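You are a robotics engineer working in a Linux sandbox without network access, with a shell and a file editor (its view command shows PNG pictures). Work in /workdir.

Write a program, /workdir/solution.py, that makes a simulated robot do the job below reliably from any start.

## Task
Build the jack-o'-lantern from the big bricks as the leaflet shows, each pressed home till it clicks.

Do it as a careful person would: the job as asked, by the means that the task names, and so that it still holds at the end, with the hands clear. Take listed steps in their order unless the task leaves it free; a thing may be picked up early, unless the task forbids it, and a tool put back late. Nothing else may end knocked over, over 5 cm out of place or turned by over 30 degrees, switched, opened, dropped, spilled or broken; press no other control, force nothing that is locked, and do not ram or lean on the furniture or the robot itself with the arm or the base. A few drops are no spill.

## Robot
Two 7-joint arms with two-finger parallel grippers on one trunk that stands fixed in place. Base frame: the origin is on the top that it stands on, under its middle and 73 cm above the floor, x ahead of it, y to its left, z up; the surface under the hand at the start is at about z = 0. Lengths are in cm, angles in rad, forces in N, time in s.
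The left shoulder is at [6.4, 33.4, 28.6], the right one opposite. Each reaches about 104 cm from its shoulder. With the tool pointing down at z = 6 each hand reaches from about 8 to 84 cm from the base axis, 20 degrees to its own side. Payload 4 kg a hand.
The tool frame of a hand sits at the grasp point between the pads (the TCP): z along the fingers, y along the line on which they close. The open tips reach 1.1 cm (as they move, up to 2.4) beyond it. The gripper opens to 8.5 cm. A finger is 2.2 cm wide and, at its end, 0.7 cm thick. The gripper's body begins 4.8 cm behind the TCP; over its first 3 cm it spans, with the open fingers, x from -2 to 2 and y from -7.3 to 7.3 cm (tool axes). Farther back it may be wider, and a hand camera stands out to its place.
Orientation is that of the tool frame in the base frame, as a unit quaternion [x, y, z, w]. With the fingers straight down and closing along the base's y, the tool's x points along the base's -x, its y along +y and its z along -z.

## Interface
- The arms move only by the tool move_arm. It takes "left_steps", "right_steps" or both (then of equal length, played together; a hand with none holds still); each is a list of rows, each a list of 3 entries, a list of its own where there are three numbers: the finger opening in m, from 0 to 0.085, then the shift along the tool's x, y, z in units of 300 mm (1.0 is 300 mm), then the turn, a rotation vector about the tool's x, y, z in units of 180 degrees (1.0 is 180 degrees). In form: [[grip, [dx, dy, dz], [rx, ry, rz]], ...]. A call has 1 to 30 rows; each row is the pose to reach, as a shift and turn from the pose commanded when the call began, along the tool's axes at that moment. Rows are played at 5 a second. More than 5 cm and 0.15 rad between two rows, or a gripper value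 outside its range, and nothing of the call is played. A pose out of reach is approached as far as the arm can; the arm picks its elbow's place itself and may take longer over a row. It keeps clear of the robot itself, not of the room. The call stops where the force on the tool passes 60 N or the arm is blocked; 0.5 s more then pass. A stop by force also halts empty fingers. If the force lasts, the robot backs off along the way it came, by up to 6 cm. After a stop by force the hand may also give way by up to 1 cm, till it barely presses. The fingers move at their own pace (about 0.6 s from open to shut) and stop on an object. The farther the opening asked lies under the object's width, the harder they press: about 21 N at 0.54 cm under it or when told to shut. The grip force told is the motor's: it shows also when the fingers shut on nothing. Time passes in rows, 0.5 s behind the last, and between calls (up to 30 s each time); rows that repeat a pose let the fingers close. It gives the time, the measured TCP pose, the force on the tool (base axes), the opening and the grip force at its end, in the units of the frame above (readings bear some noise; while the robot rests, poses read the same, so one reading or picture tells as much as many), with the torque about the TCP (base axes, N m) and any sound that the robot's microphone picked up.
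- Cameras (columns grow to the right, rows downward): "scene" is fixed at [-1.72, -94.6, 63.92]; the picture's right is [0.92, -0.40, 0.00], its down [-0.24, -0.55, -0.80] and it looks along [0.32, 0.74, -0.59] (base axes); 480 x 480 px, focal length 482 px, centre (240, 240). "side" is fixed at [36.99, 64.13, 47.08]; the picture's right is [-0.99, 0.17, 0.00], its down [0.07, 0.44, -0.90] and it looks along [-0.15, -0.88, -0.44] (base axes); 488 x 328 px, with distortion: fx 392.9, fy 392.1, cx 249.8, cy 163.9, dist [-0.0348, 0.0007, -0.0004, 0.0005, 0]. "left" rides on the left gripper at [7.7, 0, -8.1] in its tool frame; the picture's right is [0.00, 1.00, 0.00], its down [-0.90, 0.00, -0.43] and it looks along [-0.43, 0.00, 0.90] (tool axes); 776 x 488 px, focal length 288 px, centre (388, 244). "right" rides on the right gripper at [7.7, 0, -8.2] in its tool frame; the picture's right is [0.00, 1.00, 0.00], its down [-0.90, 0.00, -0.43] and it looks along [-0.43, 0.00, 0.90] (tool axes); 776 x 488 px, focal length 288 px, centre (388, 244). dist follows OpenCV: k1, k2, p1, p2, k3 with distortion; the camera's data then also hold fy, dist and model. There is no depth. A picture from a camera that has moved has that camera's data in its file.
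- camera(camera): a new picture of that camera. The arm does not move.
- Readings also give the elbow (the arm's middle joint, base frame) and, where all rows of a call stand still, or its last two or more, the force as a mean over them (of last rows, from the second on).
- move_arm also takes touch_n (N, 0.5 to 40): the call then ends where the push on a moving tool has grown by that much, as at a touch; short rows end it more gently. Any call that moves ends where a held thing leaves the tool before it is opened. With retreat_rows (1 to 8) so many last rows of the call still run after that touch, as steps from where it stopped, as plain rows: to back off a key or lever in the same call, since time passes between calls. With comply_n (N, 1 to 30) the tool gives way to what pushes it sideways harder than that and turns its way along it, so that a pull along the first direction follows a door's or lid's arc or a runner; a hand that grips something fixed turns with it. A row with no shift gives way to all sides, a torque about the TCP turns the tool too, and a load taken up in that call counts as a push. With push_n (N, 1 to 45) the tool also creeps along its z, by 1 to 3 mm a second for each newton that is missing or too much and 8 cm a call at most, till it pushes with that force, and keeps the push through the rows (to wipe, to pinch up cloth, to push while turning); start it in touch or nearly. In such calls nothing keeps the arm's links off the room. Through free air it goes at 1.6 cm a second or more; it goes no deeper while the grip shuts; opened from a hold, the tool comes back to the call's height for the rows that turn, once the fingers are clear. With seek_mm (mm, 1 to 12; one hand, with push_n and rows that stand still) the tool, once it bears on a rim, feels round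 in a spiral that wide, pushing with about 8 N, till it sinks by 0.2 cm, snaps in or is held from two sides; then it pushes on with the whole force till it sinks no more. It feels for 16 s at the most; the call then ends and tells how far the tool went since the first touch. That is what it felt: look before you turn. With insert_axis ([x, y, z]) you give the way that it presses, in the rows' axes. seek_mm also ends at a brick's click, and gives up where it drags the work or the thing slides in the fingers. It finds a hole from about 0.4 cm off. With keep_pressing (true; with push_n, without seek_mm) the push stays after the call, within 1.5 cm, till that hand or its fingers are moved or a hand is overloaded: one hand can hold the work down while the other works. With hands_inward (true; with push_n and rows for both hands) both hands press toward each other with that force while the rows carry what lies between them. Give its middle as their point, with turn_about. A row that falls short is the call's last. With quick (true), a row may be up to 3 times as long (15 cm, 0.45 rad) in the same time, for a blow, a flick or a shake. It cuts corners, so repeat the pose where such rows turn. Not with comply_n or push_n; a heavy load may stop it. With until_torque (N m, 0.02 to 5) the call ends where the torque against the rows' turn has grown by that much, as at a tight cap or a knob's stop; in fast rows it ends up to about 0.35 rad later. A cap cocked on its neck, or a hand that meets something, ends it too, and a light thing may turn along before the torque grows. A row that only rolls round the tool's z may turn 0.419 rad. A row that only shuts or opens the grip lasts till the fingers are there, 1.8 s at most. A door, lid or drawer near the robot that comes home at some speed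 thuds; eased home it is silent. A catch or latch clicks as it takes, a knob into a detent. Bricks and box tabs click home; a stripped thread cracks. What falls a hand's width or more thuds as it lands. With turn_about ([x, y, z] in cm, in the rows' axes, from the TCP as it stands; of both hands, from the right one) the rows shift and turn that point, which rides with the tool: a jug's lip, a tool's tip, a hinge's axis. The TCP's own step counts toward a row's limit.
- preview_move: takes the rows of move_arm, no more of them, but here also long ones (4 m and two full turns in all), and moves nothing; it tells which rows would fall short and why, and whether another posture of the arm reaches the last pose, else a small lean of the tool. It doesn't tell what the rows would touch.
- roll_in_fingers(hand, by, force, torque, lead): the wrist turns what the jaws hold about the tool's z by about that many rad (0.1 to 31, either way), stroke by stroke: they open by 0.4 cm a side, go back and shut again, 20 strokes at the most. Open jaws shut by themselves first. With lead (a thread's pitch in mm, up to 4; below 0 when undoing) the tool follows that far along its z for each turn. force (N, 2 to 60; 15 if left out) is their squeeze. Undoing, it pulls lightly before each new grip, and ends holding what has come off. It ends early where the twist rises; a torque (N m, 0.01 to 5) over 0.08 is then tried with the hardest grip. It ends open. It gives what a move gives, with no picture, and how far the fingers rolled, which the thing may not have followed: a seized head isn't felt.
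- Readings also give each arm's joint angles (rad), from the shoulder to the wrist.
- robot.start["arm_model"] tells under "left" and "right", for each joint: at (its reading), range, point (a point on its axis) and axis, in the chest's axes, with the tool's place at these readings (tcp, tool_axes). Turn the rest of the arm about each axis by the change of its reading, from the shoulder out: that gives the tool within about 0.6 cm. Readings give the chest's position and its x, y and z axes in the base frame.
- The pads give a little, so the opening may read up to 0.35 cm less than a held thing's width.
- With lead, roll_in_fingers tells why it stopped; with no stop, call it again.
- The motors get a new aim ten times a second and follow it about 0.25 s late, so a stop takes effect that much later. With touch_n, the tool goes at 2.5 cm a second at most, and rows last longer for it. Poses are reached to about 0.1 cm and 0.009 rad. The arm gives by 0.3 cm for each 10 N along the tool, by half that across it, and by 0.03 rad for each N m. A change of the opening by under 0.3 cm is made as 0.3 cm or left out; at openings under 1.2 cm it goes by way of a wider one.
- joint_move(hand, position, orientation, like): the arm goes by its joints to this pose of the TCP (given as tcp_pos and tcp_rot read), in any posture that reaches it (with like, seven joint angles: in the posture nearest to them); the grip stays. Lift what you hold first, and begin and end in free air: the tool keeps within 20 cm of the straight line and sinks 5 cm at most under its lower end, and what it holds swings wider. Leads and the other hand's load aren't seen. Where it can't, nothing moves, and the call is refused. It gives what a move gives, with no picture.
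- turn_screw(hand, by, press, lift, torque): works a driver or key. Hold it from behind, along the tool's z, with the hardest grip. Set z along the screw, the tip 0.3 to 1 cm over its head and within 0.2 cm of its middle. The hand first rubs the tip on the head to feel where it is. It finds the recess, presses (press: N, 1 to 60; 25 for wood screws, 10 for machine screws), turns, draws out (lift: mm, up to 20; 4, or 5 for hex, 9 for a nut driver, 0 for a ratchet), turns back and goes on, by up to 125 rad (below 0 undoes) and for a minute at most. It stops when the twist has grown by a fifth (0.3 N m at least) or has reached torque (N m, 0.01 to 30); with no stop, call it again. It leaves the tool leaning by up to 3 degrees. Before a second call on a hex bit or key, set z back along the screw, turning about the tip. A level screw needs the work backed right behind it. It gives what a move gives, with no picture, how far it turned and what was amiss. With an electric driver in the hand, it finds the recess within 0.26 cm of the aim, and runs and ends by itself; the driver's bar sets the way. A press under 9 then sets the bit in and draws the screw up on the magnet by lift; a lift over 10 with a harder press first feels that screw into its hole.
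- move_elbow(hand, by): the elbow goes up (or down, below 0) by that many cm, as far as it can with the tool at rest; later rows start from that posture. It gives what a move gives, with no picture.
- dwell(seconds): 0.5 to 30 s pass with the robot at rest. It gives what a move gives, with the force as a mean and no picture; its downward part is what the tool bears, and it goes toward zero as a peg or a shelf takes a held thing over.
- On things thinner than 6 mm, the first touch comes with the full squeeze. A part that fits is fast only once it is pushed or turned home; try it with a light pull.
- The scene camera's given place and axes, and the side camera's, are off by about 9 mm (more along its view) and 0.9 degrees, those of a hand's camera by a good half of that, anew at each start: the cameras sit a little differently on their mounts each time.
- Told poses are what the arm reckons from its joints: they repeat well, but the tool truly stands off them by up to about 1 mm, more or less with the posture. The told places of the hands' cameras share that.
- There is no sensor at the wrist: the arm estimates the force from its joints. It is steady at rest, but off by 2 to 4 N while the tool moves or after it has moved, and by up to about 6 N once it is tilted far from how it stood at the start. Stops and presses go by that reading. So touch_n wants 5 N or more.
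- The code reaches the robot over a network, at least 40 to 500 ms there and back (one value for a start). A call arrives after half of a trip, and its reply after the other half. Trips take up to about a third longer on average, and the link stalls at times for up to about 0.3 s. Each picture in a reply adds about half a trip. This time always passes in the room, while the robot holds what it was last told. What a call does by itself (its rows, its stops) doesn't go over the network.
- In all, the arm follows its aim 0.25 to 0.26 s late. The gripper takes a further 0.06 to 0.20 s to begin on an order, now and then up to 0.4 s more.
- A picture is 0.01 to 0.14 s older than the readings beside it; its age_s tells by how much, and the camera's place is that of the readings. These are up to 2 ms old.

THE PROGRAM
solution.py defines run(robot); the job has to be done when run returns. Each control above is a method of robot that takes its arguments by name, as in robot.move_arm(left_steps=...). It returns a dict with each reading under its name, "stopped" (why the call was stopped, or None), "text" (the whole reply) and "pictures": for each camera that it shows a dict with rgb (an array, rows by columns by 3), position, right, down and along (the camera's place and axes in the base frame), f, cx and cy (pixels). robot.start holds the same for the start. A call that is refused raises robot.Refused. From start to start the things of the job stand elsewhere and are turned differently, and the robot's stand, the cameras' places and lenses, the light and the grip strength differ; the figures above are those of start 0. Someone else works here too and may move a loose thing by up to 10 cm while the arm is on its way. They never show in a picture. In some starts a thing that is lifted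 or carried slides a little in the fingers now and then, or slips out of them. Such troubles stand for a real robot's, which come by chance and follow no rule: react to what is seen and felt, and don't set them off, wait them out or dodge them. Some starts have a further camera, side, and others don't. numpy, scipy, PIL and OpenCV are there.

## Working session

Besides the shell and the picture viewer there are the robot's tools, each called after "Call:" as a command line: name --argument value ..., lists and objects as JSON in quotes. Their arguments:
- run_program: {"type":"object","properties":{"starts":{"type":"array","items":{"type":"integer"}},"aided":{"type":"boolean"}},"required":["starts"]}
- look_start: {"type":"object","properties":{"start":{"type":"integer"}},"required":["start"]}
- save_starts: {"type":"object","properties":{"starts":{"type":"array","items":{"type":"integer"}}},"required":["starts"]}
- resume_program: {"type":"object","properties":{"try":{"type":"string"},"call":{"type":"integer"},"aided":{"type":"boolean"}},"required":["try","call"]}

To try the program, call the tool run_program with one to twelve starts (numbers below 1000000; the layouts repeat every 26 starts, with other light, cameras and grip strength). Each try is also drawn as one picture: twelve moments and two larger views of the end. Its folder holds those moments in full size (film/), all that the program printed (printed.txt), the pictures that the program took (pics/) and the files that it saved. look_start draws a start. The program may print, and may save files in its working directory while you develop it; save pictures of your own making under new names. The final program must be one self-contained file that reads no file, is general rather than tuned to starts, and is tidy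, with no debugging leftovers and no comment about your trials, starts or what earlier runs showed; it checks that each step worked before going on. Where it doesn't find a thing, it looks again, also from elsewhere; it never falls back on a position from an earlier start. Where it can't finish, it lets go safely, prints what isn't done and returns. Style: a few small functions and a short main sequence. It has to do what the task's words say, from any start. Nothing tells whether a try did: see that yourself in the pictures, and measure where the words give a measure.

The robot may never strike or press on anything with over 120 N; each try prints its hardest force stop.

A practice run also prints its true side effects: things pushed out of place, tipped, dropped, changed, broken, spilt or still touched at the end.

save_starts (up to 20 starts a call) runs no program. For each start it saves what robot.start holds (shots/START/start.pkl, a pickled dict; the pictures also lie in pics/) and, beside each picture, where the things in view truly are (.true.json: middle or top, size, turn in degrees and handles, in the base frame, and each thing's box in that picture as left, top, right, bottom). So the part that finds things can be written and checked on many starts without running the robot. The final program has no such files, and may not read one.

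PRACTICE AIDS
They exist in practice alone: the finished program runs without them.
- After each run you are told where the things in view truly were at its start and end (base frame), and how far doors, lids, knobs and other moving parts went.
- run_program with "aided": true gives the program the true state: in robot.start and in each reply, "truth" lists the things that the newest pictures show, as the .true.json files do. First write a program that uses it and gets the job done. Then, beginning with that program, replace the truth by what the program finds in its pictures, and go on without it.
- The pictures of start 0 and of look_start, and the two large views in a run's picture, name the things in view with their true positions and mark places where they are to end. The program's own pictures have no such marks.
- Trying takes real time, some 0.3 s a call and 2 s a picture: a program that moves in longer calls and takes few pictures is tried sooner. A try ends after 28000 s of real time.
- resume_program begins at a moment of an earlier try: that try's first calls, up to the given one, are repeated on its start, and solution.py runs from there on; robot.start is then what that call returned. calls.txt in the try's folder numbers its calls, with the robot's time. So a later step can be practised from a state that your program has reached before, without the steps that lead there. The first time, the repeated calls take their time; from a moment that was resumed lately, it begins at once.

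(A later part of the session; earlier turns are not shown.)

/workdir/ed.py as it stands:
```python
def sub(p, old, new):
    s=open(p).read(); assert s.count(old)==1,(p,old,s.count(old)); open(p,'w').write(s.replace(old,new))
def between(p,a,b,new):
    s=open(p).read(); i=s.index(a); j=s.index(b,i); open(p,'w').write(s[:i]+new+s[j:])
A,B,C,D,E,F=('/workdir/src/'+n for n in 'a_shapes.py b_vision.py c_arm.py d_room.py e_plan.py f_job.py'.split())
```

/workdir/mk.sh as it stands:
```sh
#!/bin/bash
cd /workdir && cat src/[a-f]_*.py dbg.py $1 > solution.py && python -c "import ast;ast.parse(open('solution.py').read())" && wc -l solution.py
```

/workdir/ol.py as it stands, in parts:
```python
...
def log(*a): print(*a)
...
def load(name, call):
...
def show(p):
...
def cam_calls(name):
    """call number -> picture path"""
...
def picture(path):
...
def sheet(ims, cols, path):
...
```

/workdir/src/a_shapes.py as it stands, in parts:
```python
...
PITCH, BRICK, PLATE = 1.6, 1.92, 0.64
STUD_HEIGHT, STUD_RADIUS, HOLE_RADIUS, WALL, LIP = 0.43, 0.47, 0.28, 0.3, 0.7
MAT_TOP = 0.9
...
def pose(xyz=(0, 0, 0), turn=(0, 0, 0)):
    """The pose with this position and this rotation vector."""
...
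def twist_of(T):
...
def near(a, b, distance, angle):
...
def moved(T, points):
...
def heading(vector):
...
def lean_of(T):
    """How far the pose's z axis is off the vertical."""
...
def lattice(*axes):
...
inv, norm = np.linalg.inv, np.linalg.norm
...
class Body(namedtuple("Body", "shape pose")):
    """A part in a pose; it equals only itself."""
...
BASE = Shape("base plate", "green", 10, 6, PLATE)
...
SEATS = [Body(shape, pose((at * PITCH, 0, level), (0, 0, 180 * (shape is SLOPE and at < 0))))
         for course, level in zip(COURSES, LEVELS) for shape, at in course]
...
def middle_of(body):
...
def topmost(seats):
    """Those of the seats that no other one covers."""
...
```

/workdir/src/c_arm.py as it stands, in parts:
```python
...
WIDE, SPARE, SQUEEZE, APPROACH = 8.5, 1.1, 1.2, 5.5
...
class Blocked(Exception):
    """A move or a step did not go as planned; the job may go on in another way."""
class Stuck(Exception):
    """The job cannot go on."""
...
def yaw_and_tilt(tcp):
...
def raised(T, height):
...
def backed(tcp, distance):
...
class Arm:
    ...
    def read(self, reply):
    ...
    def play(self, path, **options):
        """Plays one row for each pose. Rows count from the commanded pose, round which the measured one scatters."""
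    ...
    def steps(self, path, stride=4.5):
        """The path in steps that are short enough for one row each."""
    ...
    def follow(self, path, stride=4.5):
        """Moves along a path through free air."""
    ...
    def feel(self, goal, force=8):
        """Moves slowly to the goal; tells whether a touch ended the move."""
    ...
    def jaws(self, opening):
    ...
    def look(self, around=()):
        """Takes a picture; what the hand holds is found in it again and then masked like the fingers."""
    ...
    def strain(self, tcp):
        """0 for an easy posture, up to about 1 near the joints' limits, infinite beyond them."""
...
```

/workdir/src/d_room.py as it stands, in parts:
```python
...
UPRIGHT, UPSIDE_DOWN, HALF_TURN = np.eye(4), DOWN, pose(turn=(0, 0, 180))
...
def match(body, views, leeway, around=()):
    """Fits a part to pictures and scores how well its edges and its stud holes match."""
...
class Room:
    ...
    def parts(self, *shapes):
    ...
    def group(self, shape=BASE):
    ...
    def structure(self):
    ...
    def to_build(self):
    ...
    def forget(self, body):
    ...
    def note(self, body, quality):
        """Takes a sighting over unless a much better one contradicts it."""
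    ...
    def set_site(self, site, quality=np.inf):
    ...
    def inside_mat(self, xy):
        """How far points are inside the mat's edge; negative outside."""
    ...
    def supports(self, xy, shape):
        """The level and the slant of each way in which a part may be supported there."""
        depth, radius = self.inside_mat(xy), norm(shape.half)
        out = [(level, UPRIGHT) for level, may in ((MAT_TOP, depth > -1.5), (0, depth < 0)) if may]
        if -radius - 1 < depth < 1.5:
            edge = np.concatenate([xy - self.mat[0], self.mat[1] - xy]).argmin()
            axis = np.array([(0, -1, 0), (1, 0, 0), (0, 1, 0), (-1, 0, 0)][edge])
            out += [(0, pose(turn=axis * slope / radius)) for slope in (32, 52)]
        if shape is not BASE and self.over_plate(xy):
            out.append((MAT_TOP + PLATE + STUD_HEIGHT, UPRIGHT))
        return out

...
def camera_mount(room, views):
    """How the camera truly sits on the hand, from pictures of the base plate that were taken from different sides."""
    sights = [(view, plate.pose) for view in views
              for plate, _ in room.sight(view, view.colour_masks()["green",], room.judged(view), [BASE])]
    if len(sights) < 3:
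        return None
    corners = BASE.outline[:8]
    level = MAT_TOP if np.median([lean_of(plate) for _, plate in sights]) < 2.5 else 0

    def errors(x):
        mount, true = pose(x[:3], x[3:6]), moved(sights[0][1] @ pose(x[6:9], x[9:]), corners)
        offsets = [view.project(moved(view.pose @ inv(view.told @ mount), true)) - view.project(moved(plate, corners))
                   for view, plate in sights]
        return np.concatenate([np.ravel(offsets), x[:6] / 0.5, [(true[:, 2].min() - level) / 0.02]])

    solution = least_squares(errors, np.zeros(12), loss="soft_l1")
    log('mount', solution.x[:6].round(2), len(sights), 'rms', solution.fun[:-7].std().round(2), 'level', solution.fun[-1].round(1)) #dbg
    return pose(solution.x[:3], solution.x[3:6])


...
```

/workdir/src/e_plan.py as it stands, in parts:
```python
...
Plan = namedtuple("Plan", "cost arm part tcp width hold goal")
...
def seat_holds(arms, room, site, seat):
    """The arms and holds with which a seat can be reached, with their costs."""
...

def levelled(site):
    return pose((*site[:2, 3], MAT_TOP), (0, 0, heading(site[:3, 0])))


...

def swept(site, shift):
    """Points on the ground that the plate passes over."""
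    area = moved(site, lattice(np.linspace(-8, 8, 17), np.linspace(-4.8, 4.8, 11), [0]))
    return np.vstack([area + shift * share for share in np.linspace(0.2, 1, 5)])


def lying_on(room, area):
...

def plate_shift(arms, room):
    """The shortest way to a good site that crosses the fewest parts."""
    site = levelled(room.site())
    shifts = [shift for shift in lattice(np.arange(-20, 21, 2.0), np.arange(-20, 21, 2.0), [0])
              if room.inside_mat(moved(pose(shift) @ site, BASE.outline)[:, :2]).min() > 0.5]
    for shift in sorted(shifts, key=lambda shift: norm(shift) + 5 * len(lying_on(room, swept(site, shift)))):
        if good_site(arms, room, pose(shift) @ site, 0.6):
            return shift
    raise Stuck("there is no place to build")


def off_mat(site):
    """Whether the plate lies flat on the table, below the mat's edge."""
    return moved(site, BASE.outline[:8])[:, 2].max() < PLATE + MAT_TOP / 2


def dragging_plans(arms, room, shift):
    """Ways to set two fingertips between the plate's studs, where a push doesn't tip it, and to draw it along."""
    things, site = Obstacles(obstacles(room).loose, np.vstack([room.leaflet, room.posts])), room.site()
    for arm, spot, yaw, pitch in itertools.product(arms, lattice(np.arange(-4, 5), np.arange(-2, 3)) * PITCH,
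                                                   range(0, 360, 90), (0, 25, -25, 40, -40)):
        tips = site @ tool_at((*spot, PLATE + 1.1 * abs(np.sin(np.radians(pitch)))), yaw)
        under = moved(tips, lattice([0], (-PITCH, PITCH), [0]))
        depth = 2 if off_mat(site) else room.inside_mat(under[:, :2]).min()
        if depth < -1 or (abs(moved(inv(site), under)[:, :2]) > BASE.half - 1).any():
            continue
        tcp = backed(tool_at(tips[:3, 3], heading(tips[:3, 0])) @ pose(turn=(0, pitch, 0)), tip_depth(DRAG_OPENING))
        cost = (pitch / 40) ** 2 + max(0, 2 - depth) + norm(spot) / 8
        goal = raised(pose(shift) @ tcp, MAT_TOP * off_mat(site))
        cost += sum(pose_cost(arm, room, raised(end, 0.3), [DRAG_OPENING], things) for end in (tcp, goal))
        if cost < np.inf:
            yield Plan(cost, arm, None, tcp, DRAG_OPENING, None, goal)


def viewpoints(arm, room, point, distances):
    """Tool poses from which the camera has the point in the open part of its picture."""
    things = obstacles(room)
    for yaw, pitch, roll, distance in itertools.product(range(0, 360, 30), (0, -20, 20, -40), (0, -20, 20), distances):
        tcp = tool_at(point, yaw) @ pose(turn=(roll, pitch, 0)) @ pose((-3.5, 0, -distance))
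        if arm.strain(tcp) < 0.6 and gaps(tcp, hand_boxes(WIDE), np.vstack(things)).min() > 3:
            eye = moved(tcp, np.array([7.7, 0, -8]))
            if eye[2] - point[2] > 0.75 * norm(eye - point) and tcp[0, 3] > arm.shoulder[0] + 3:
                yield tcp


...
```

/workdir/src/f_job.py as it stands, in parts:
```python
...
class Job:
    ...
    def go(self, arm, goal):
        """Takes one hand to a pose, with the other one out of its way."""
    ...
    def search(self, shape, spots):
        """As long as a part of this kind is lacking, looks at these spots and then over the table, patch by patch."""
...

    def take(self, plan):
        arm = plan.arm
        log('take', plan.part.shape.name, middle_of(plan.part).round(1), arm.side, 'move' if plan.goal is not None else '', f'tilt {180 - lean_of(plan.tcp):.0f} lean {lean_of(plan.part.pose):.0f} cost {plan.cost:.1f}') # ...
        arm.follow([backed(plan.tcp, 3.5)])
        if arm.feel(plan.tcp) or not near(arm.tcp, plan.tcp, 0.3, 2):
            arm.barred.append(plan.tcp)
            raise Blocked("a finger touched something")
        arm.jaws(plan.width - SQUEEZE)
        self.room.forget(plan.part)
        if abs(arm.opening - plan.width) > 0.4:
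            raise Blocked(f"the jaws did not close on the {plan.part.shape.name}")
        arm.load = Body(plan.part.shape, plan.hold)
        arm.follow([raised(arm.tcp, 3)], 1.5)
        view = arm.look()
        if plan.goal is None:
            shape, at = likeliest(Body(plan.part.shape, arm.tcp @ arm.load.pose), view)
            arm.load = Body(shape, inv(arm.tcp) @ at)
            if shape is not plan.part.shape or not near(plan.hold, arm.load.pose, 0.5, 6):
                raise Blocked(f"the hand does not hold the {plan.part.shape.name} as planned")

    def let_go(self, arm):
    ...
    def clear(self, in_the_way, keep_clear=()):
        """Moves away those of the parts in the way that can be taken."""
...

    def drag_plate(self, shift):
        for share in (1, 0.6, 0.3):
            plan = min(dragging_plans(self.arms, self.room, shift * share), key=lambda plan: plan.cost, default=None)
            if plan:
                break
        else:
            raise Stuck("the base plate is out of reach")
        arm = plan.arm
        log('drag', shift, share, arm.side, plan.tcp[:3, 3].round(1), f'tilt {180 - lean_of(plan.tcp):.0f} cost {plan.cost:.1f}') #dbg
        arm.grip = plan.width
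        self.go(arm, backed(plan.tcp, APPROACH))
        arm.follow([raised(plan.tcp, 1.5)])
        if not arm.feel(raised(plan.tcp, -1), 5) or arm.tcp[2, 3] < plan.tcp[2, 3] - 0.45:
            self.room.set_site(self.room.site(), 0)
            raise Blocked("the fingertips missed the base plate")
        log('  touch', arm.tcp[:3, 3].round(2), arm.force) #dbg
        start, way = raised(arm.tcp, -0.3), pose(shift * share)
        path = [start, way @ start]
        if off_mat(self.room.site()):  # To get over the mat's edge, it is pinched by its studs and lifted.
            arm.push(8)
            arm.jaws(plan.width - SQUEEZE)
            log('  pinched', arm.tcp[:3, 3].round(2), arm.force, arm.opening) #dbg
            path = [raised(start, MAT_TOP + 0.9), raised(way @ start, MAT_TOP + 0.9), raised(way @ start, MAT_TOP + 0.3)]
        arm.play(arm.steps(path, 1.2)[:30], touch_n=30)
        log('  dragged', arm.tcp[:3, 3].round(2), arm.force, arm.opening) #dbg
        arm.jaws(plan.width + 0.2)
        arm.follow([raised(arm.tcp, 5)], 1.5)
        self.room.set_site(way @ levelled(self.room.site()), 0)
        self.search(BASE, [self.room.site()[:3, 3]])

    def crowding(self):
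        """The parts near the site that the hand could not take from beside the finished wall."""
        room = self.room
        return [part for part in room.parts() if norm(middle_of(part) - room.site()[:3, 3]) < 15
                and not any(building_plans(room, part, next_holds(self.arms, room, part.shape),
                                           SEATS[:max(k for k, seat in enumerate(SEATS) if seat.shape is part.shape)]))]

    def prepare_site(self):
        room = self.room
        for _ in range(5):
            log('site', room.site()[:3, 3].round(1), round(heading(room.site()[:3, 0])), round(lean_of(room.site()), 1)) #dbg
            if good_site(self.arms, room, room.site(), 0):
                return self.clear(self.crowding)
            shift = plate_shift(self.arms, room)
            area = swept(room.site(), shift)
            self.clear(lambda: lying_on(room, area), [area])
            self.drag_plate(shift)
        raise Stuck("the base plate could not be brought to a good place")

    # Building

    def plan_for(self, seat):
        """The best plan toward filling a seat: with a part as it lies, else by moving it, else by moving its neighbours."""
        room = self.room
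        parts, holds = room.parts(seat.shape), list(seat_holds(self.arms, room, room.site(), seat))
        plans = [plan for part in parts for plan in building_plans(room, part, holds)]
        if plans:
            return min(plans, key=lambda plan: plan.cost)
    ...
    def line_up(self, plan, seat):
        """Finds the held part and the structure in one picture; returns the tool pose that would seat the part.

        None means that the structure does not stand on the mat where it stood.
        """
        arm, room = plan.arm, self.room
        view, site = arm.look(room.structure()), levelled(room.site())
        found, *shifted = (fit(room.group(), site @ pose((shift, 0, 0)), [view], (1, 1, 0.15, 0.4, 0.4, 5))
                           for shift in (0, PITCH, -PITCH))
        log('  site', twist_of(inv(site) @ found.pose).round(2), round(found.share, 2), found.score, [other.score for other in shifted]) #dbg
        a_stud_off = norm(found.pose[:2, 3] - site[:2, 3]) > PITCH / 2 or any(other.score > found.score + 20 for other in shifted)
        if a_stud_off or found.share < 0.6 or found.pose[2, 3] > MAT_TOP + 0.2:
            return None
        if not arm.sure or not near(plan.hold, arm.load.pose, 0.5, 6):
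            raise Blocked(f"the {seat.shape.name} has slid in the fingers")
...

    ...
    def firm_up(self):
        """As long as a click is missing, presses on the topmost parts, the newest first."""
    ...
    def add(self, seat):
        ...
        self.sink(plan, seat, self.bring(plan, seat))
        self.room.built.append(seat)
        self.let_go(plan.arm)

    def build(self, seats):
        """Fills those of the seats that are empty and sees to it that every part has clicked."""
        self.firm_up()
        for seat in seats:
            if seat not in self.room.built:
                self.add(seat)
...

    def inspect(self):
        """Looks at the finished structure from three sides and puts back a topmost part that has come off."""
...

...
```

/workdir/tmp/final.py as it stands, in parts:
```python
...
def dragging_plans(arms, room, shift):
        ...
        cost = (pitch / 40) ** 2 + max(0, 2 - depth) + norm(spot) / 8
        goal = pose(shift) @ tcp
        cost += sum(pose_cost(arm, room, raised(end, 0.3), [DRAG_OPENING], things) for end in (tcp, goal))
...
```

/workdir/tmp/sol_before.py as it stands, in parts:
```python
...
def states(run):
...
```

View /workdir/tmp/v.png

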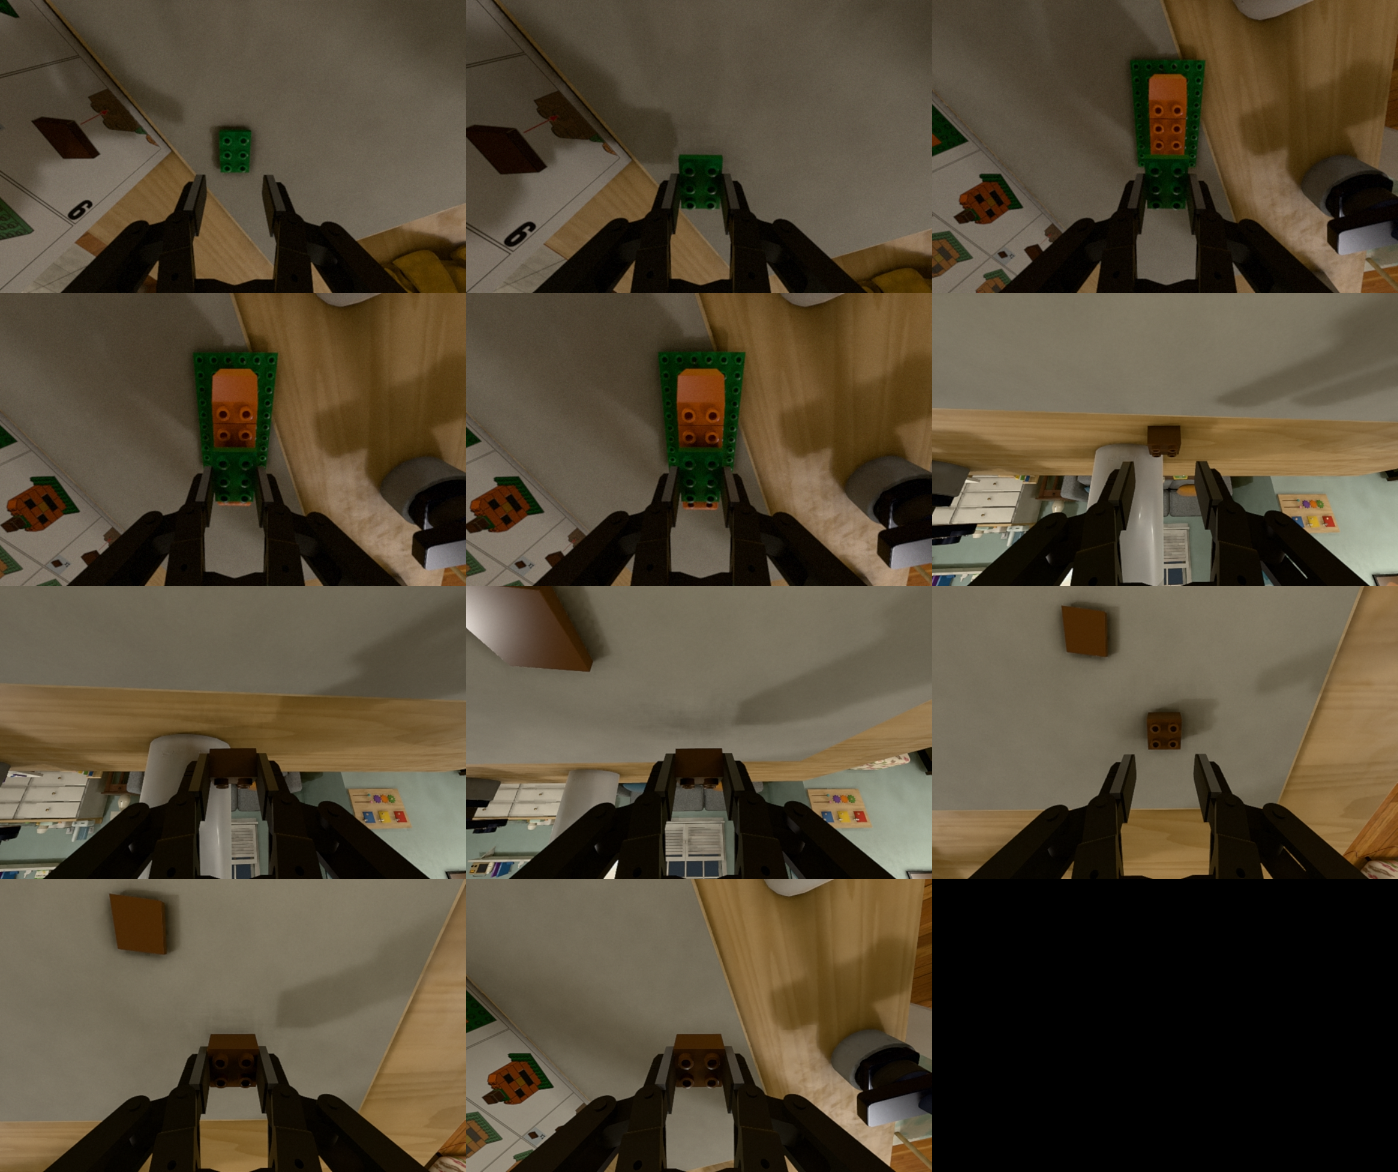

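```bash
cd /workdir; cat > tmp/a8.py <<'E'
from ol import *
run='044_start1108'
S=states(run)
cc=[c for c in cam_calls(run) if 569<=c<=606]; print(cc)
for n in cc:
    st=S[n-1]; print(n, *[f"{twist_of(a[3])[:3].round(0)} yaw {yaw_and_tilt(a[3])[0]:.0f} tilt {yaw_and_tilt(a[3])[1][:2].round()}" for a in st['arms']])
sheet([cv2.resize(picture(cam_calls(run)[c])['rgb'],None,fx=.5,fy=.5) for c in cc],4,'/workdir/tmp/v.png')
E
python tmp/a8.py; awk -F'[][]' '$2>=606' runs/044_start1108/log.txt | cut -c1-150 | head -30; sed -n 544,572p runs/044_start1108/calls.txt | tr '\n' ';'
```

```text
[569, 572, 574, 580, 582, 584, 589, 591, 593, 595, 599, 601, 604, 606]
569 [20. 68. 28.] yaw 60 tilt [-0. -0.] [ 23. -22.  18.] yaw -113 tilt [0. 0.]
572 [20. 68. 28.] yaw 60 tilt [-0. -0.] [ 20. -15.  20.] yaw 0 tilt [-20.  -0.]
574 [20. 68. 28.] yaw 60 tilt [-0. -0.] [ 27. -15.  20.] yaw 120 tilt [-27.   7.]
580 [20. 68. 28.] yaw 60 tilt [-0. -0.] [ 31. -29.  11.] yaw -120 tilt [-7. 27.]
582 [20. 68. 28.] yaw 60 tilt [-0. -0.] [ 27. -27.  20.] yaw -0 tilt [-20.  20.]
584 [20. 68. 28.] yaw 60 tilt [-0. -0.] [ 24. -26.  20.] yaw 150 tilt [-28.  -7.]
589 [ 26. -23.  21.] yaw 150 tilt [0. 0.] [ 20. -68.  28.] yaw -60 tilt [0. 0.]
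591 [ 34. -16.  17.] yaw -120 tilt [-8. 27.] [ 20. -68.  28.] yaw -60 tilt [0. 0.]
593 [ 20. -20.  21.] yaw -30 tilt [-0. -0.] [ 20. -68.  28.] yaw -60 tilt [0. 0.]
595 [ 19. -15.  20.] yaw 60 tilt [-27.  -7.] [ 20. -68.  28.] yaw -60 tilt [0. 0.]
599 [20. 68. 28.] yaw 60 tilt [0. 0.] [ 24. -22.  17.] yaw -60 tilt [-27.   7.]
601 [20. 68. 28.] yaw 60 tilt [0. 0.] [ 24. -41.  20.] yaw -150 tilt [27. -8.]
604 [20. 68. 28.] yaw 60 tilt [0. 0.] [ 28. -27.  20.] yaw 120 tilt [-27.   7.]
606 [20. 68. 28.] yaw 60 tilt [0. 0.] [ 18. -44.  17.] yaw 30 tilt [27. -7.]
[606]   settle brown 2x2 4 4 -> brown 2x2 307 0.87 43 [ 27.8 -30.8   1.9] 1
[608] take brown 2x2 [ 27.8 -30.8   1.9] right move tilt 30 lean 1 cost 1.1
[611] HEARD heard: pop, pop
[613]   hold [ 0.    0.2  -0.09  0.6  -0.17 -0.08] 0.83 79 3.16
[615]   hold [ 0.05  0.04 -0.04  0.03 -0.09  0.12] 0.95 82 3.16
[616]   set down [ 38.13 -38.41   0.85] 0
[620] take brown 2x2 [ 38.2 -38.6   1.9] right  tilt 0 lean 0 cost 1.2
[625]   hold [ 0.08 -0.01 -0.01  0.05  0.02 -0.06] 0.78 74 3.16
[627]   hold [ 0.03  0.04 -0.03  0.02 -0.47 -0.08] 0.84 80 3.16
[627]   site [-0.09  0.02  0.08 -0.81  0.08 -0.06] 0.85 483
[630]   hold [-0.02  0.02  0.02  0.06  0.07 -0.01] 0.89 77 3.16
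[630]   site [ 0.04  0.    0.06 -0.8   0.06  0.01] 0.86 408
[631]   down (-0.04, 0.02) [ 0.02  0.01 -0.28  0.12 -0.01  0.01] 2.3 15
[632]   push 11 [ 0.02  0.02 -0.05  0.12 -0.01  0.01] 8.4 15
[633] HEARD heard: click, click, click
[633]   push 17 [ 0.03 -0.07  0.05 -0.23 -0.11  0.01] 17.0 18
[636] BUILT 18
[638] take brown tile [ 38.7 -48.2   1.2] right  tilt 0 lean 0 cost 1.0
[643]   hold [ 0.1   0.03 -0.02  0.07  0.03 -0.09] 0.71 39 3.16
[645]   hold [-0.01 -0.02 -0.01  0.06 -0.33 -0.01] 0.78 43 3.16
[645]   site [-0.03 -0.03  0.05 -0.57  0.07  0.08] 0.84 509
[648]   hold [ 0.    0.02  0.02  0.02  0.24 -0.02] 0.76 42 3.16
[648]   site [ 0.01  0.03  0.05 -0.55  0.06 -0.04] 0.86 454
[649]   down (-0.04, 0.02) [ 0.05 -0.06 -0.22 -0.02 -0.25  0.37] 4.5 18
[650]   sound heard: click
[650]   push 11 [ 0.04 -0.11  0.07 -0.02 -0.14  0.25] 10.2 19
[652] BUILT 19
[659] inspect [102, 117, 185, 33, 43, 101, 59, 81, 77, 121, 116, 19, 23, 232, 245, 201, 171, 107, 235]
544 1042.8 s move_arm;545 1044.7 s move_arm;546 1053.2 s move_arm;547 1054.0 s move_arm;548 1055.8 s move_arm;549 1059.6 s move_arm;550 1059.6 s camera;551 1062.3 s move_arm;552 1065.7 s move_arm;553 1066.8 s move_arm;554 1068.0 s move_arm;555 1068.0 s camera;556 1072.1 s move_arm;557 1072.2 s camera;558 1075.4 s move_arm;559 1076.4 s move_arm;560 1077.7 s move_arm;561 1079.9 s move_arm;562 1080.0 s camera;563 1081.4 s move_arm;564 1085.0 s move_arm;565 1086.0 s move_arm;566 1087.1 s move_arm;567 1087.2 s camera;568 1091.9 s move_arm;569 1092.0 s camera;570 1095.0 s move_arm;571 1099.7 s move_arm;572 1099.8 s camera;
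```

View /workdir/tmp/v.png

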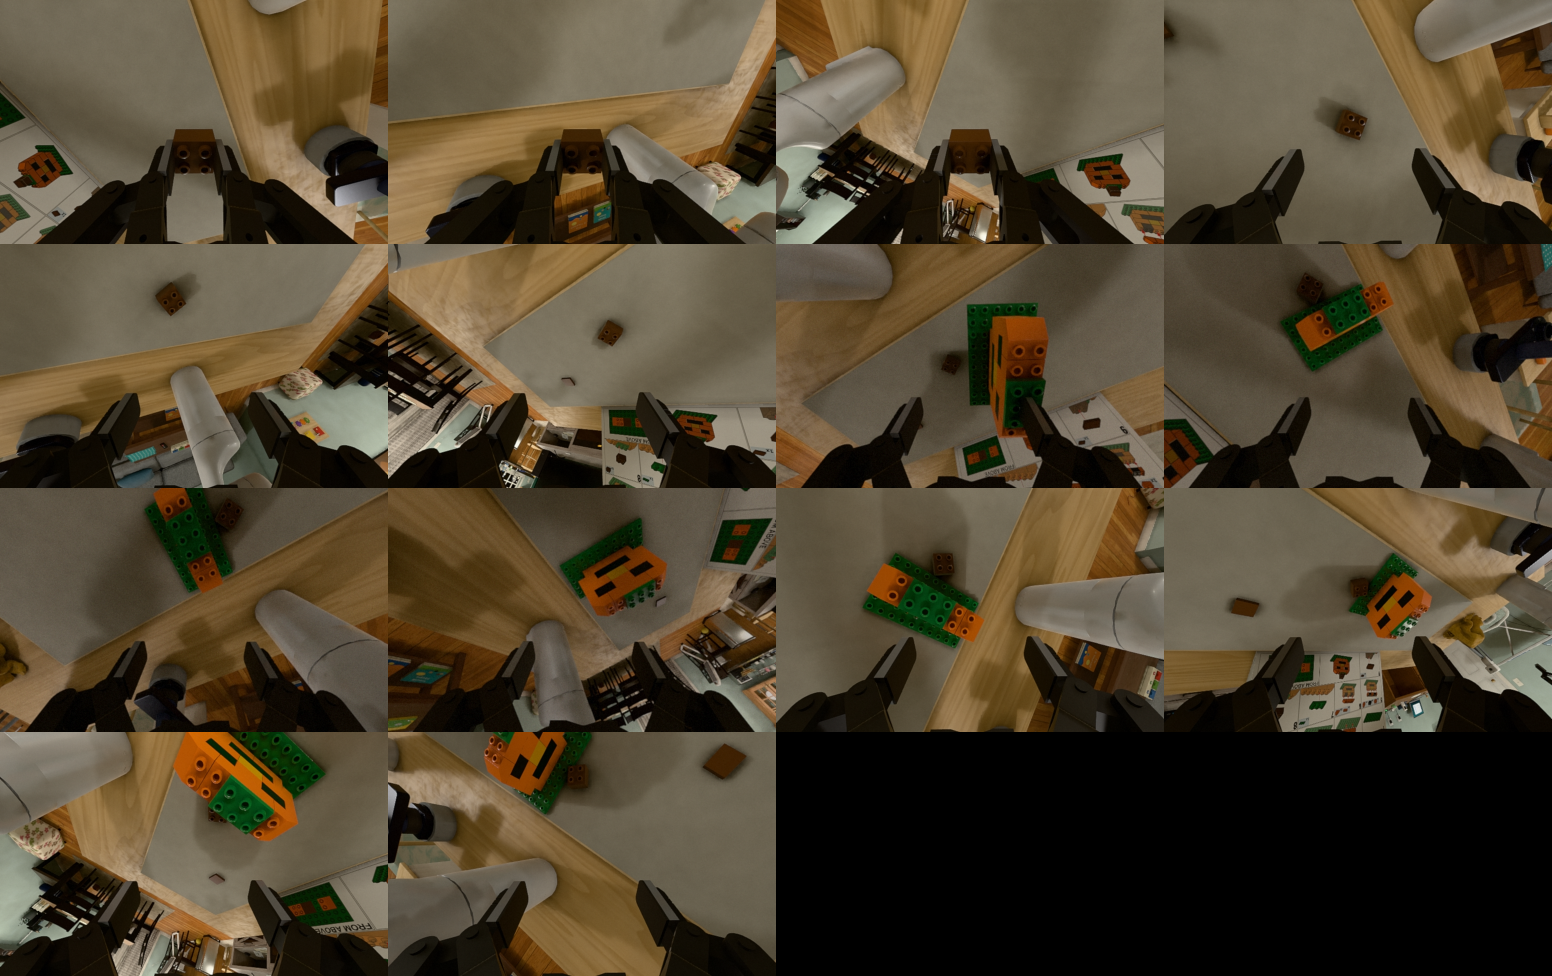

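```bash
cd /workdir; cat > tmp/a9.py <<'E'
from ol import *
import re
S=states('044_start1108')
print([(n,S[n]['arms'][0][4]) for n in (541,542,543,544,545,546,548,584,585,586,587,588)])
print([(n,S[n]['arms'][0][3][:3,3].round()) for n in (584,585,586,587,588)])
for d in sorted(glob.glob('/workdir/runs/0[34]*')):
    run=os.path.basename(d)
    if not os.path.exists(d+'/states.pkl'): continue
    try: S=states(run)
    except Exception: continue
    for l in open(d+'/log.txt'):
        m=re.match(r'\[(\d+)\]   press ([\d.]+) (.*) \[(.*)\] (\S+) (\d+)',l)
        if m and int(m.group(1)) in S:
            n=int(m.group(1)); op=[a[4] for a in S[n]['arms'] if a[1]==0.9]
            z=m.group(4).split()
            print(run[4:],n,m.group(3),'F',m.group(5),'z',z[2],'xy',z[0],z[1],'open',op)
E
python tmp/a9.py > tmp/o1.txt; head -2 tmp/o1.txt; tail -n +3 tmp/o1.txt | wc -l;  tail -n +3 tmp/o1.txt | sort -k3,4 -s | awk '{print}' | grep -i 'green\|brown' | cut -c1-100 | head -60; tail -n +3 tmp/o1.txt | grep -v 'green\|brown' | awk '{for(i=1;i<=NF;i++) if($i=="z") z=$(i+1); print z, $0}' | sort -n -r | head -12 | cut -c1-110
```

```text
[(541, 0.96), (542, 0.96), (543, 1.0), (544, 1.04), (545, 0.96), (546, 0.96), (548, 0.96), (584, 0.96), (585, 0.96), (586, 0.96), (587, 8.48), (588, 8.48)]
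[(584, array([20., 68., 28.])), (585, array([20., 68., 28.])), (586, array([20., 68., 28.])), (587, array([25.,  9., 24.])), (588, array([ 26., -23.,  21.]))]
347
start139 455 green 2x3 plate F 16.3 z 0.09 xy 0.09 -0.17 open [0.84, 0.36]
start140 455 green 2x3 plate F 15.3 z 0.03 xy 0.01 0.01 open [0.87, 0.93]
start140 456 green 2x3 plate F 26.6 z 0.06 xy 0.01 0.02 open [0.87, 0.96]
start146 537 green 2x3 plate F 13.5 z -0.03 xy 0.07 -0.06 open [0.92]
start146 538 green 2x3 plate F 26.0 z 0.01 xy 0.06 -0.08 open [1.0]
start147 522 green 2x3 plate F 15.5 z -0.01 xy 0.02 0.01 open [0.97]
start147 523 green 2x3 plate F 26.5 z 0.03 xy 0.02 0.02 open [0.97]
start148 497 green 2x3 plate F 16.1 z -0.17 xy -0.04 -0. open [0.87, 0.92]
start148 498 green 2x3 plate F 26.0 z 0.04 xy -0.02 -0.02 open [0.87, 0.95]
start138 533 green 2x3 plate F 16.3 z -0.18 xy 0.04 -0.02 open [0.92]
start138 534 green 2x3 plate F 26.8 z 0.06 xy 0.04 -0.04 open [0.97]
start150 489 green 2x3 plate F 15.1 z 0.07 xy -0. 0.04 open [0.96]
start151 439 green 2x3 plate F 18.2 z 0.05 xy 0.03 -0.06 open [0.97]
start152 590 green 2x3 plate F 15.7 z -0.15 xy -0.01 0.06 open [0.95]
start152 591 green 2x3 plate F 25.9 z 0.1 xy 0.01 0.06 open [1.01]
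start153 512 green 2x3 plate F 17.4 z -0.02 xy 0.01 0.06 open [0.91, 0.96]
start155 558 green 2x3 plate F 16.3 z 0.04 xy 0.11 -0.04 open [0.96]
start168 481 green 2x3 plate F 17.7 z -0.03 xy 0.07 -0. open [0.92]
start1014 502 green 2x3 plate F 14.5 z -0.13 xy 0.01 -0.05 open [0.96]
start1014 503 green 2x3 plate F 27.0 z 0.04 xy -0.01 -0.19 open [0.91]
start1016 726 green 2x3 plate F 17.5 z 0.02 xy 0.04 -0.04 open [0.94]
start1023 589 green 2x3 plate F 15.6 z 0.06 xy 0.01 0.02 open [0.93, 0.95]
start1027 743 green 2x3 plate F 18.2 z 0.02 xy 0.05 0.01 open [1.0]
start1046 524 green 2x3 plate F 18.8 z 0.07 xy 0.03 -0.08 open [1.04]
start1059 646 green 2x3 plate F 17.2 z 0.02 xy 0.01 -0.02 open [0.97]
start1064 739 green 2x3 plate F 17.0 z 0.02 xy 0.02 0.05 open [0.96, 0.89]
start1064 740 green 2x3 plate F 26.4 z 0.05 xy 0.04 0.17 open [0.55, 0.89]
start1040 521 green 2x3 plate F 17.0 z 0.05 xy -0.01 -0.1 open [0.46]
start1041 503 green 2x3 plate F 11.6 z 0.05 xy 0.07 -0.2 open [0.89]
start1047 527 green 2x3 plate F 18.4 z 0.1 xy -0.01 -0.09 open [0.93]
start1050 526 green 2x3 plate F 17.3 z 0.02 xy 0.08 0.03 open [1.01]
start1052 489 green 2x3 plate F 17.0 z -0.02 xy 0.01 -0.05 open [0.96]
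start1052 490 green 2x3 plate F 24.0 z 0.04 xy 0.15 -0.14 open [0.43]
start1055 657 green 2x3 plate F 15.8 z -0.03 xy 0.03 -0.04 open [1.0]
start1100 488 green 2x3 plate F 16.2 z 0.13 xy 0.02 -0.07 open [0.99]
start1108 543 green 2x3 plate F 11.5 z 0.15 xy 0.03 -0.08 open [1.0]
start1108 544 green 2x3 plate F 21.8 z 0.51 xy 0.04 -0.06 open [1.04]
0.2 start146 260 orange 2x3 F 26.8 z 0.2 xy -0.05 0. open [0.92]
0.15 start151 329 orange 2x1 F 11.0 z 0.15 xy 0.06 0.01 open [0.94]
0.12 start151 367 orange 2x4 F 26.9 z 0.12 xy -0.01 0.1 open [0.97]
0.11 start152 259 orange 2x3 F 25.8 z 0.11 xy 0.06 0.07 open [0.92]
0.09 start145 324 black 2x2 F 13.8 z 0.09 xy 0.04 0.02 open [0.88]
0.08 start152 258 orange 2x3 F 15.6 z 0.08 xy 0.07 0.07 open [0.92]
0.08 start152 147 black 2x4 F 25.9 z 0.08 xy 0.05 -0.03 open [0.95]
0.08 start152 115 orange 2x3 F 13.4 z 0.08 xy 0.09 0.02 open [0.92]
0.08 start145 239 orange 2x3 F 18.3 z 0.08 xy 0.05 0.09 open [0.88]
0.08 start145 165 black 2x4 F 27.1 z 0.08 xy 0.07 0.09 open [0.92]
0.08 start145 139 orange 2x3 F 26.2 z 0.08 xy 0.05 0.04 open [0.92]
0.08 start142 265 orange 2x3 F 26.4 z 0.08 xy 0.08 -0.12 open [0.97]
```

```bash
cd /workdir
cat > tmp/p.py <<'E'
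from ed import *
between(E,'def off_mat(site):','def dragging_plans','')
between(E,'def levelled(site):','def swept','''def off_mat(site):
    """Whether the plate lies flat on the table, below the mat's edge."""
    return moved(site, BASE.outline[:8])[:, 2].max() < PLATE + MAT_TOP / 2


def levelled(site):
    return pose((*site[:2, 3], 0 if off_mat(site) else MAT_TOP), (0, 0, heading(site[:3, 0])))


def good_site(arms, room, site, margin):
    """Whether the plate lies flat, bears a push on the whole wall, and has all seats in easy reach."""
    footprint = moved(site, lattice((-6.4, 6.4), (-1.6, 1.6), [0]))
    if lean_of(site) > 2 or not off_mat(site) and room.inside_mat(footprint[:, :2]).min() < 0.5 + 5 * margin:
        return False
    return all(any(cost < 1.3 - margin for cost, _, _ in seat_holds(arms, room, site, seat)) for seat in SEATS)


''')
between(E,'def plate_shift(','def dragging_plans','''def plate_shift(arms, room):
    """The shortest way to a good site that crosses the fewest parts. A plate on the table can't climb the mat's edge."""
    site, posts = levelled(room.site()), cKDTree(room.posts[:, :2])

    def free(shift):
        area = swept(site, shift)[:, :2]
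        if off_mat(site):
            return room.inside_mat(area).max() < 0 < area[:, 0].min() and posts.query(area)[0].min() > 0.5
        return room.inside_mat(moved(pose(shift) @ site, BASE.outline)[:, :2]).min() > 0.5

    shifts = sorted(filter(free, lattice(np.arange(-20, 21, 2.0), np.arange(-20, 21, 2.0), [0])),
                    key=lambda shift: norm(shift) + 5 * len(lying_on(room, swept(site, shift))))
    for margin, shift in itertools.product((0.6, 0.2), shifts):
        if good_site(arms, room, pose(shift) @ site, margin):
            return shift
    raise Stuck("there is no place to build")


''')
sub(E,'goal = raised(pose(shift) @ tcp, MAT_TOP * off_mat(site))','goal = pose(shift) @ tcp')
between(F,'''        start, way = raised(arm.tcp, -0.3), pose(shift * share)
''','''        arm.follow([raised(arm.tcp, 5)], 1.5)''','''        start, way = raised(arm.tcp, -0.3), pose(shift * share)
        arm.play(arm.steps([start, way @ start], 1.2)[:30], touch_n=30)
        log('  dragged', arm.tcp[:3, 3].round(2), arm.force, arm.opening) #dbg
''')
sub(F,'found.pose[2, 3] > MAT_TOP + 0.2','found.pose[2, 3] > site[2, 3] + 0.2')
sub(F,'None means that the structure does not stand on the mat where it stood.','None means that the structure does not stand where it stood.')
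sub(D,'out.append((MAT_TOP + PLATE + STUD_HEIGHT, UPRIGHT))','out.append((self.site()[2, 3] + PLATE + STUD_HEIGHT, UPRIGHT))')
sub(D,'''    level = MAT_TOP if np.median([lean_of(plate) for _, plate in sights]) < 2.5 else 0
''','''    level = np.median([MAT_TOP * (lean_of(plate) < 2.5 and room.inside_mat(plate[:2, 3]) > 0) for _, plate in sights])
''')
sub(F,'''        self.firm_up()
        for seat in seats:''','''        if not self.room.built:
            self.prepare_site()
        self.firm_up()
        for seat in seats:''')
E
python tmp/p.py; ./mk.sh; cat > tmp/a6.py <<'E'
from ol import *
job=load('044_start1112',99999); room=job.room
room.sightings=[s for s in room.sightings if s.body.shape is BASE]
print(room.mat)
for x,y,yaw in [(9.5,-16.1,-100.6),(9,-13,-90),(11,-19,-80),(8,16,-87),(6,16,-95),(11,16,-110),(11,-52,-90),(11,50,-90),(25,-56,-70),(35,-58,-90),(30,52,-100)]:
    room.set_site(pose((x,y,0),(0,0,yaw)))
    t=time.time(); site=room.site()
    c=[min([c for c,_,_ in seat_holds(job.arms,room,site,s)],default=9) for s in SEATS]
    print((x,y,yaw), 'in mat', room.inside_mat(moved(site,BASE.outline)[:,:2]).max().round(1), 'worst', round(max(c),2), end=' ')
    if not good_site(job.arms,room,site,0):
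        try:
            sh=plate_shift(job.arms, room); print(sh, end=' '); show(min(dragging_plans(job.arms, room, sh), key=lambda p:p.cost, default=None))
        except Stuck as e: print(e, end=' ')
    print(round(time.time()-t))
E
python tmp/a6.py
```

```text
1755 solution.py
[[ 18.1 -49.4]
 [ 51.9  42.4]]
(9.5, -16.1, -100.6) in mat -2.4 worst 9 there is no place to build 1
(9, -13, -90) in mat -4.3 worst 9 there is no place to build 1
(11, -19, -80) in mat -1.0 worst 9 there is no place to build 0
(8, 16, -87) in mat -4.9 worst 9 there is no place to build 1
(6, 16, -95) in mat -6.7 worst 9 there is no place to build 1
(11, 16, -110) in mat 0.1 worst 9 there is no place to build 0
(11, -52, -90) in mat -2.3 worst 9 there is no place to build 1
(11, 50, -90) in mat -2.3 worst 9 there is no place to build 2
(25, -56, -70) in mat 2.5 worst 9 there is no place to build 1
(35, -58, -90) in mat -0.6 worst 1.58 there is no place to build 3
(30, 52, -100) in mat -0.9 worst 2.01 there is no place to build 3
```

```bash
cd /workdir; cat > tmp/a6.py <<'E'
from ol import *
job=load('044_start1112',99999); room=job.room
room.sightings=[s for s in room.sightings if s.body.shape is BASE]
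print(room.mat)
for x,y,yaw in [(9.5,-16.1,-100.6),(9,-13,-90),(11,-19,-80),(12,-21,-90),(12,-10,-90),(8,16,-87),(6,16,-95),(11,16,-110),(11,-52,-90),(11,50,-90),(25,-58,-90),(35,-58,-90),(30,52,-100)]:
    room.set_site(pose((x,y,0),(0,0,yaw)))
    site=room.site()
    c=[min([c for c,_,_ in seat_holds(job.arms,room,site,s)],default=9) for s in SEATS]
    print((x,y,yaw), np.round(c,1))
E
python tmp/a6.py
```

```text
[[ 18.1 -49.4]
 [ 51.9  42.4]]
(9.5, -16.1, -100.6) [0.  9.  0.2 0.  9.  0.2 0.  9.  0.2 0.  9.  0.  9.  0.2 0.  9.  0.  0.2 0.2]
(9, -13, -90) [0.1 0.2 0.  9.  9.  0.  1.  9.  0.  0.2 9.  9.  9.  0.  9.  9.  0.  0.  0. ]
(11, -19, -80) [1.  9.  9.  0.  9.  9.  0.1 9.  9.  0.2 9.  0.  9.  9.  0.  9.  9.  9.  9. ]
(12, -21, -90) [9.  9.  9.  0.3 9.  9.  1.  9.  9.  9.  9.  0.  9.  9.  0.3 9.  9.  9.  9. ]
(12, -10, -90) [9.  0.  0.  0.4 0.  0.  0.2 0.  0.  0.  0.  9.  0.2 0.  0.2 0.  0.  0.  0. ]
(8, 16, -87) [9.  0.  0.3 9.  0.  0.3 9.  0.  0.3 9.  0.  9.  9.  0.3 9.  0.  1.1 0.3 0.3]
(6, 16, -95) [9.  0.  0.9 9.  0.1 9.  9.  0.  9.  9.  0.  9.  9.  0.9 9.  0.2 9.  9.  9. ]
(11, 16, -110) [0.2 0.  0.  9.  0.  0.  9.  0.  0.  9.  0.  9.  0.  0.  9.  0.  0.1 0.  0. ]
(11, -52, -90) [9.  9.  9.  9.  9.  9.  9.  9.  9.  9.  9.  9.  1.5 9.  9.  1.3 9.  9.  9. ]
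(11, 50, -90) [9 9 9 9 9 9 9 9 9 9 9 9 9 9 9 9 9 9 9]
(25, -58, -90) [1.6 1.9 1.1 0.9 1.3 0.8 0.8 1.2 0.8 0.6 1.1 0.7 1.4 0.7 0.4 1.1 0.6 0.7 0. ]
(35, -58, -90) [1.  1.6 0.8 0.3 1.2 0.8 0.4 1.2 0.8 0.4 1.1 0.2 1.4 0.7 0.2 1.1 0.6 0.7 0. ]
(30, 52, -100) [2.  1.8 1.3 1.5 1.2 1.1 1.4 1.1 0.9 1.3 0.9 1.6 0.9 0.8 1.3 0.7 0.9 0.8 0. ]
```

```bash
cd /workdir; cat > tmp/p.py <<'E'
from ed import *
old=open('/workdir/keep/src_044/e_plan.py').read()
i=old.index('def dragging_plans'); j=old.index('def viewpoints')
between(E,'def levelled(site):','def viewpoints','''def levelled(site, level=MAT_TOP):
    return pose((*site[:2, 3], level), (0, 0, heading(site[:3, 0])))


def reach_cost(arms, room, site, seat):
    return min((cost for cost, _, _ in seat_holds(arms, room, site, seat)), default=np.inf)


def good_site(arms, room, site, margin):
    """Whether the plate lies flat on the mat, bears a push on the whole wall, and has all empty seats in easy reach."""
    footprint = moved(site, lattice((-6.4, 6.4), (-1.6, 1.6), [0]))
    if lean_of(site) > 2 or room.inside_mat(footprint[:, :2]).min() < 0.5 + 5 * margin:
        return False
    return all(reach_cost(arms, room, site, seat) < 1.3 - margin for seat in room.to_build())


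'''+old[old.index('def swept'):i]+old[i:j].rstrip('\n')+'''


def carrying_plans(arms, room, shift):
    """Ways to take the plate by the most central of its topmost parts and to stand it level on the mat."""
    seat = min(topmost(room.built), key=lambda seat: abs(seat.pose[0, 3]))
    for cost, arm, hold in seat_holds(arms, room, room.site(), seat):
        tcp, goal = (site @ seat.pose @ hold for site in (room.site(), pose(shift) @ levelled(room.site())))
        if arm.strain(goal) < np.inf:
            yield Plan(cost + arm.strain(goal), arm, None, tcp, 2 * seat.shape.half[1], None, goal)


''')
between(F,'    def drag_plate(self, shift):','    def crowding','''    def drag_plate(self, plan):
        arm = plan.arm
        arm.grip = plan.width
        self.go(arm, backed(plan.tcp, APPROACH))
        arm.follow([raised(plan.tcp, 1.5)])
        if not arm.feel(raised(plan.tcp, -1), 5) or arm.tcp[2, 3] < plan.tcp[2, 3] - 0.45:
            raise Blocked("the fingertips missed the base plate")
        log('  touch', arm.tcp[:3, 3].round(2), arm.force) #dbg
        start = raised(arm.tcp, -0.3)
        arm.play(arm.steps([start, plan.goal @ inv(plan.tcp) @ start], 1.2)[:30], touch_n=30)
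        log('  dragged', arm.tcp[:3, 3].round(2), arm.force, arm.opening) #dbg
        arm.follow([raised(arm.tcp, 5)], 1.5)

    def carry_plate(self, plan):
        arm = plan.arm
        arm.grip = plan.width + SPARE
        self.go(arm, backed(plan.tcp, APPROACH))
        self.grasp(plan)
        arm.play(arm.steps([raised(plan.tcp, MAT_TOP + 0.5), raised(plan.goal, 0.5), plan.goal], 1.2)[:30], touch_n=30)
        log('  carried', arm.tcp[:3, 3].round(2), arm.force, arm.opening) #dbg
        self.let_go(arm)

    def shift_plate(self, shift):
        """Moves the plate all or part of the way, by its studs while it is bare, and finds it again."""
        room = self.room
        ways, move = (carrying_plans, self.carry_plate) if room.built else (dragging_plans, self.drag_plate)
        for share in (1, 0.6, 0.3):
            plan = min(ways(self.arms, room, shift * share), key=lambda plan: plan.cost, default=None)
            if plan:
                log('drag', shift, share, plan.arm.side, plan.tcp[:3, 3].round(1), f'tilt {180 - lean_of(plan.tcp):.0f} cost {plan.cost:.1f}') #dbg
                room.set_site(room.site(), 0)
                move(plan)
                room.set_site(pose(shift * share) @ levelled(room.site()), 0)
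                return self.search(BASE, [room.site()[:3, 3]])
        raise Stuck("the base plate is out of reach")

''')
between(F,'    def prepare_site(self):','    # Building','''    def prepare_site(self):
        """Brings the base plate to a good site and makes room around it."""
        room = self.room
        for _ in range(5):
            log('site', room.site()[:3, 3].round(1), round(heading(room.site()[:3, 0])), round(lean_of(room.site()), 1)) #dbg
            if good_site(self.arms, room, room.site(), 0):
                return self.clear(self.crowding)
            if off_mat(room.site()) and not room.built:  # To get up the mat's edge, it needs its first brick as a handle.
                self.add(min(SEATS[:2], key=lambda seat: reach_cost(self.arms, room, room.site(), seat)))
            shift = plate_shift(self.arms, room)
            area = swept(room.site(), shift)
            self.clear(lambda: lying_on(room, area), [area])
            self.shift_plate(shift)
        raise Stuck("the base plate could not be brought to a good place")

''')
between(F,'    def take(self, plan):','        arm.load = Body(plan.part.shape, plan.hold)','''    def grasp(self, plan):
        """Feels its way in from the approach and closes the jaws."""
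        arm = plan.arm
        arm.follow([backed(plan.tcp, 3.5)])
        if arm.feel(plan.tcp) or not near(arm.tcp, plan.tcp, 0.3, 2):
            arm.barred.append(plan.tcp)
            raise Blocked("a finger touched something")
        arm.jaws(plan.width - SQUEEZE)
        if abs(arm.opening - plan.width) > 0.4:
            raise Blocked("the jaws did not close on the part")

    def take(self, plan):
        arm = plan.arm
        log('take', plan.part.shape.name, middle_of(plan.part).round(1), arm.side, 'move' if plan.goal is not None else '', f'tilt {180 - lean_of(plan.tcp):.0f} lean {lean_of(plan.part.pose):.0f} cost {plan.cost:.1f}') #dbg
        self.room.forget(plan.part)
        self.room.note(plan.part, 0)
        self.grasp(plan)
        self.room.forget(plan.part)
''')
sub(F,'view, site = arm.look(room.structure()), levelled(room.site())','view, site = arm.look(room.structure()), levelled(room.site(), 0 if off_mat(room.site()) else MAT_TOP)')
sub(F,'''        self.room.built.append(seat)
        self.let_go(plan.arm)
''','''        self.room.built.append(seat)
        self.let_go(plan.arm)
        self.firm_up()
        log('BUILT', len(self.room.built)) #dbg
''')
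between(F,'''        if not self.room.built:
            self.prepare_site()''','    def inspect','''        if not good_site(self.arms, self.room, self.room.site(), -0.3):
            self.prepare_site()
        self.firm_up()
        for seat in seats:
            if seat not in self.room.built:
                self.add(seat)

''')
E
python tmp/p.py; ./mk.sh; sed -n '/def plate_shift/,/def dragging/p' src/e_plan.py
```

```text
1784 solution.py
def plate_shift(arms, room):
    """The shortest way to a good site that crosses the fewest parts."""
    site = levelled(room.site())
    shifts = [shift for shift in lattice(np.arange(-20, 21, 2.0), np.arange(-20, 21, 2.0), [0])
              if room.inside_mat(moved(pose(shift) @ site, BASE.outline)[:, :2]).min() > 0.5]
    for shift in sorted(shifts, key=lambda shift: norm(shift) + 5 * len(lying_on(room, swept(site, shift)))):
        if good_site(arms, room, pose(shift) @ site, 0.6):
            return shift
    raise Stuck("there is no place to build")


def dragging_plans(arms, room, shift):
```

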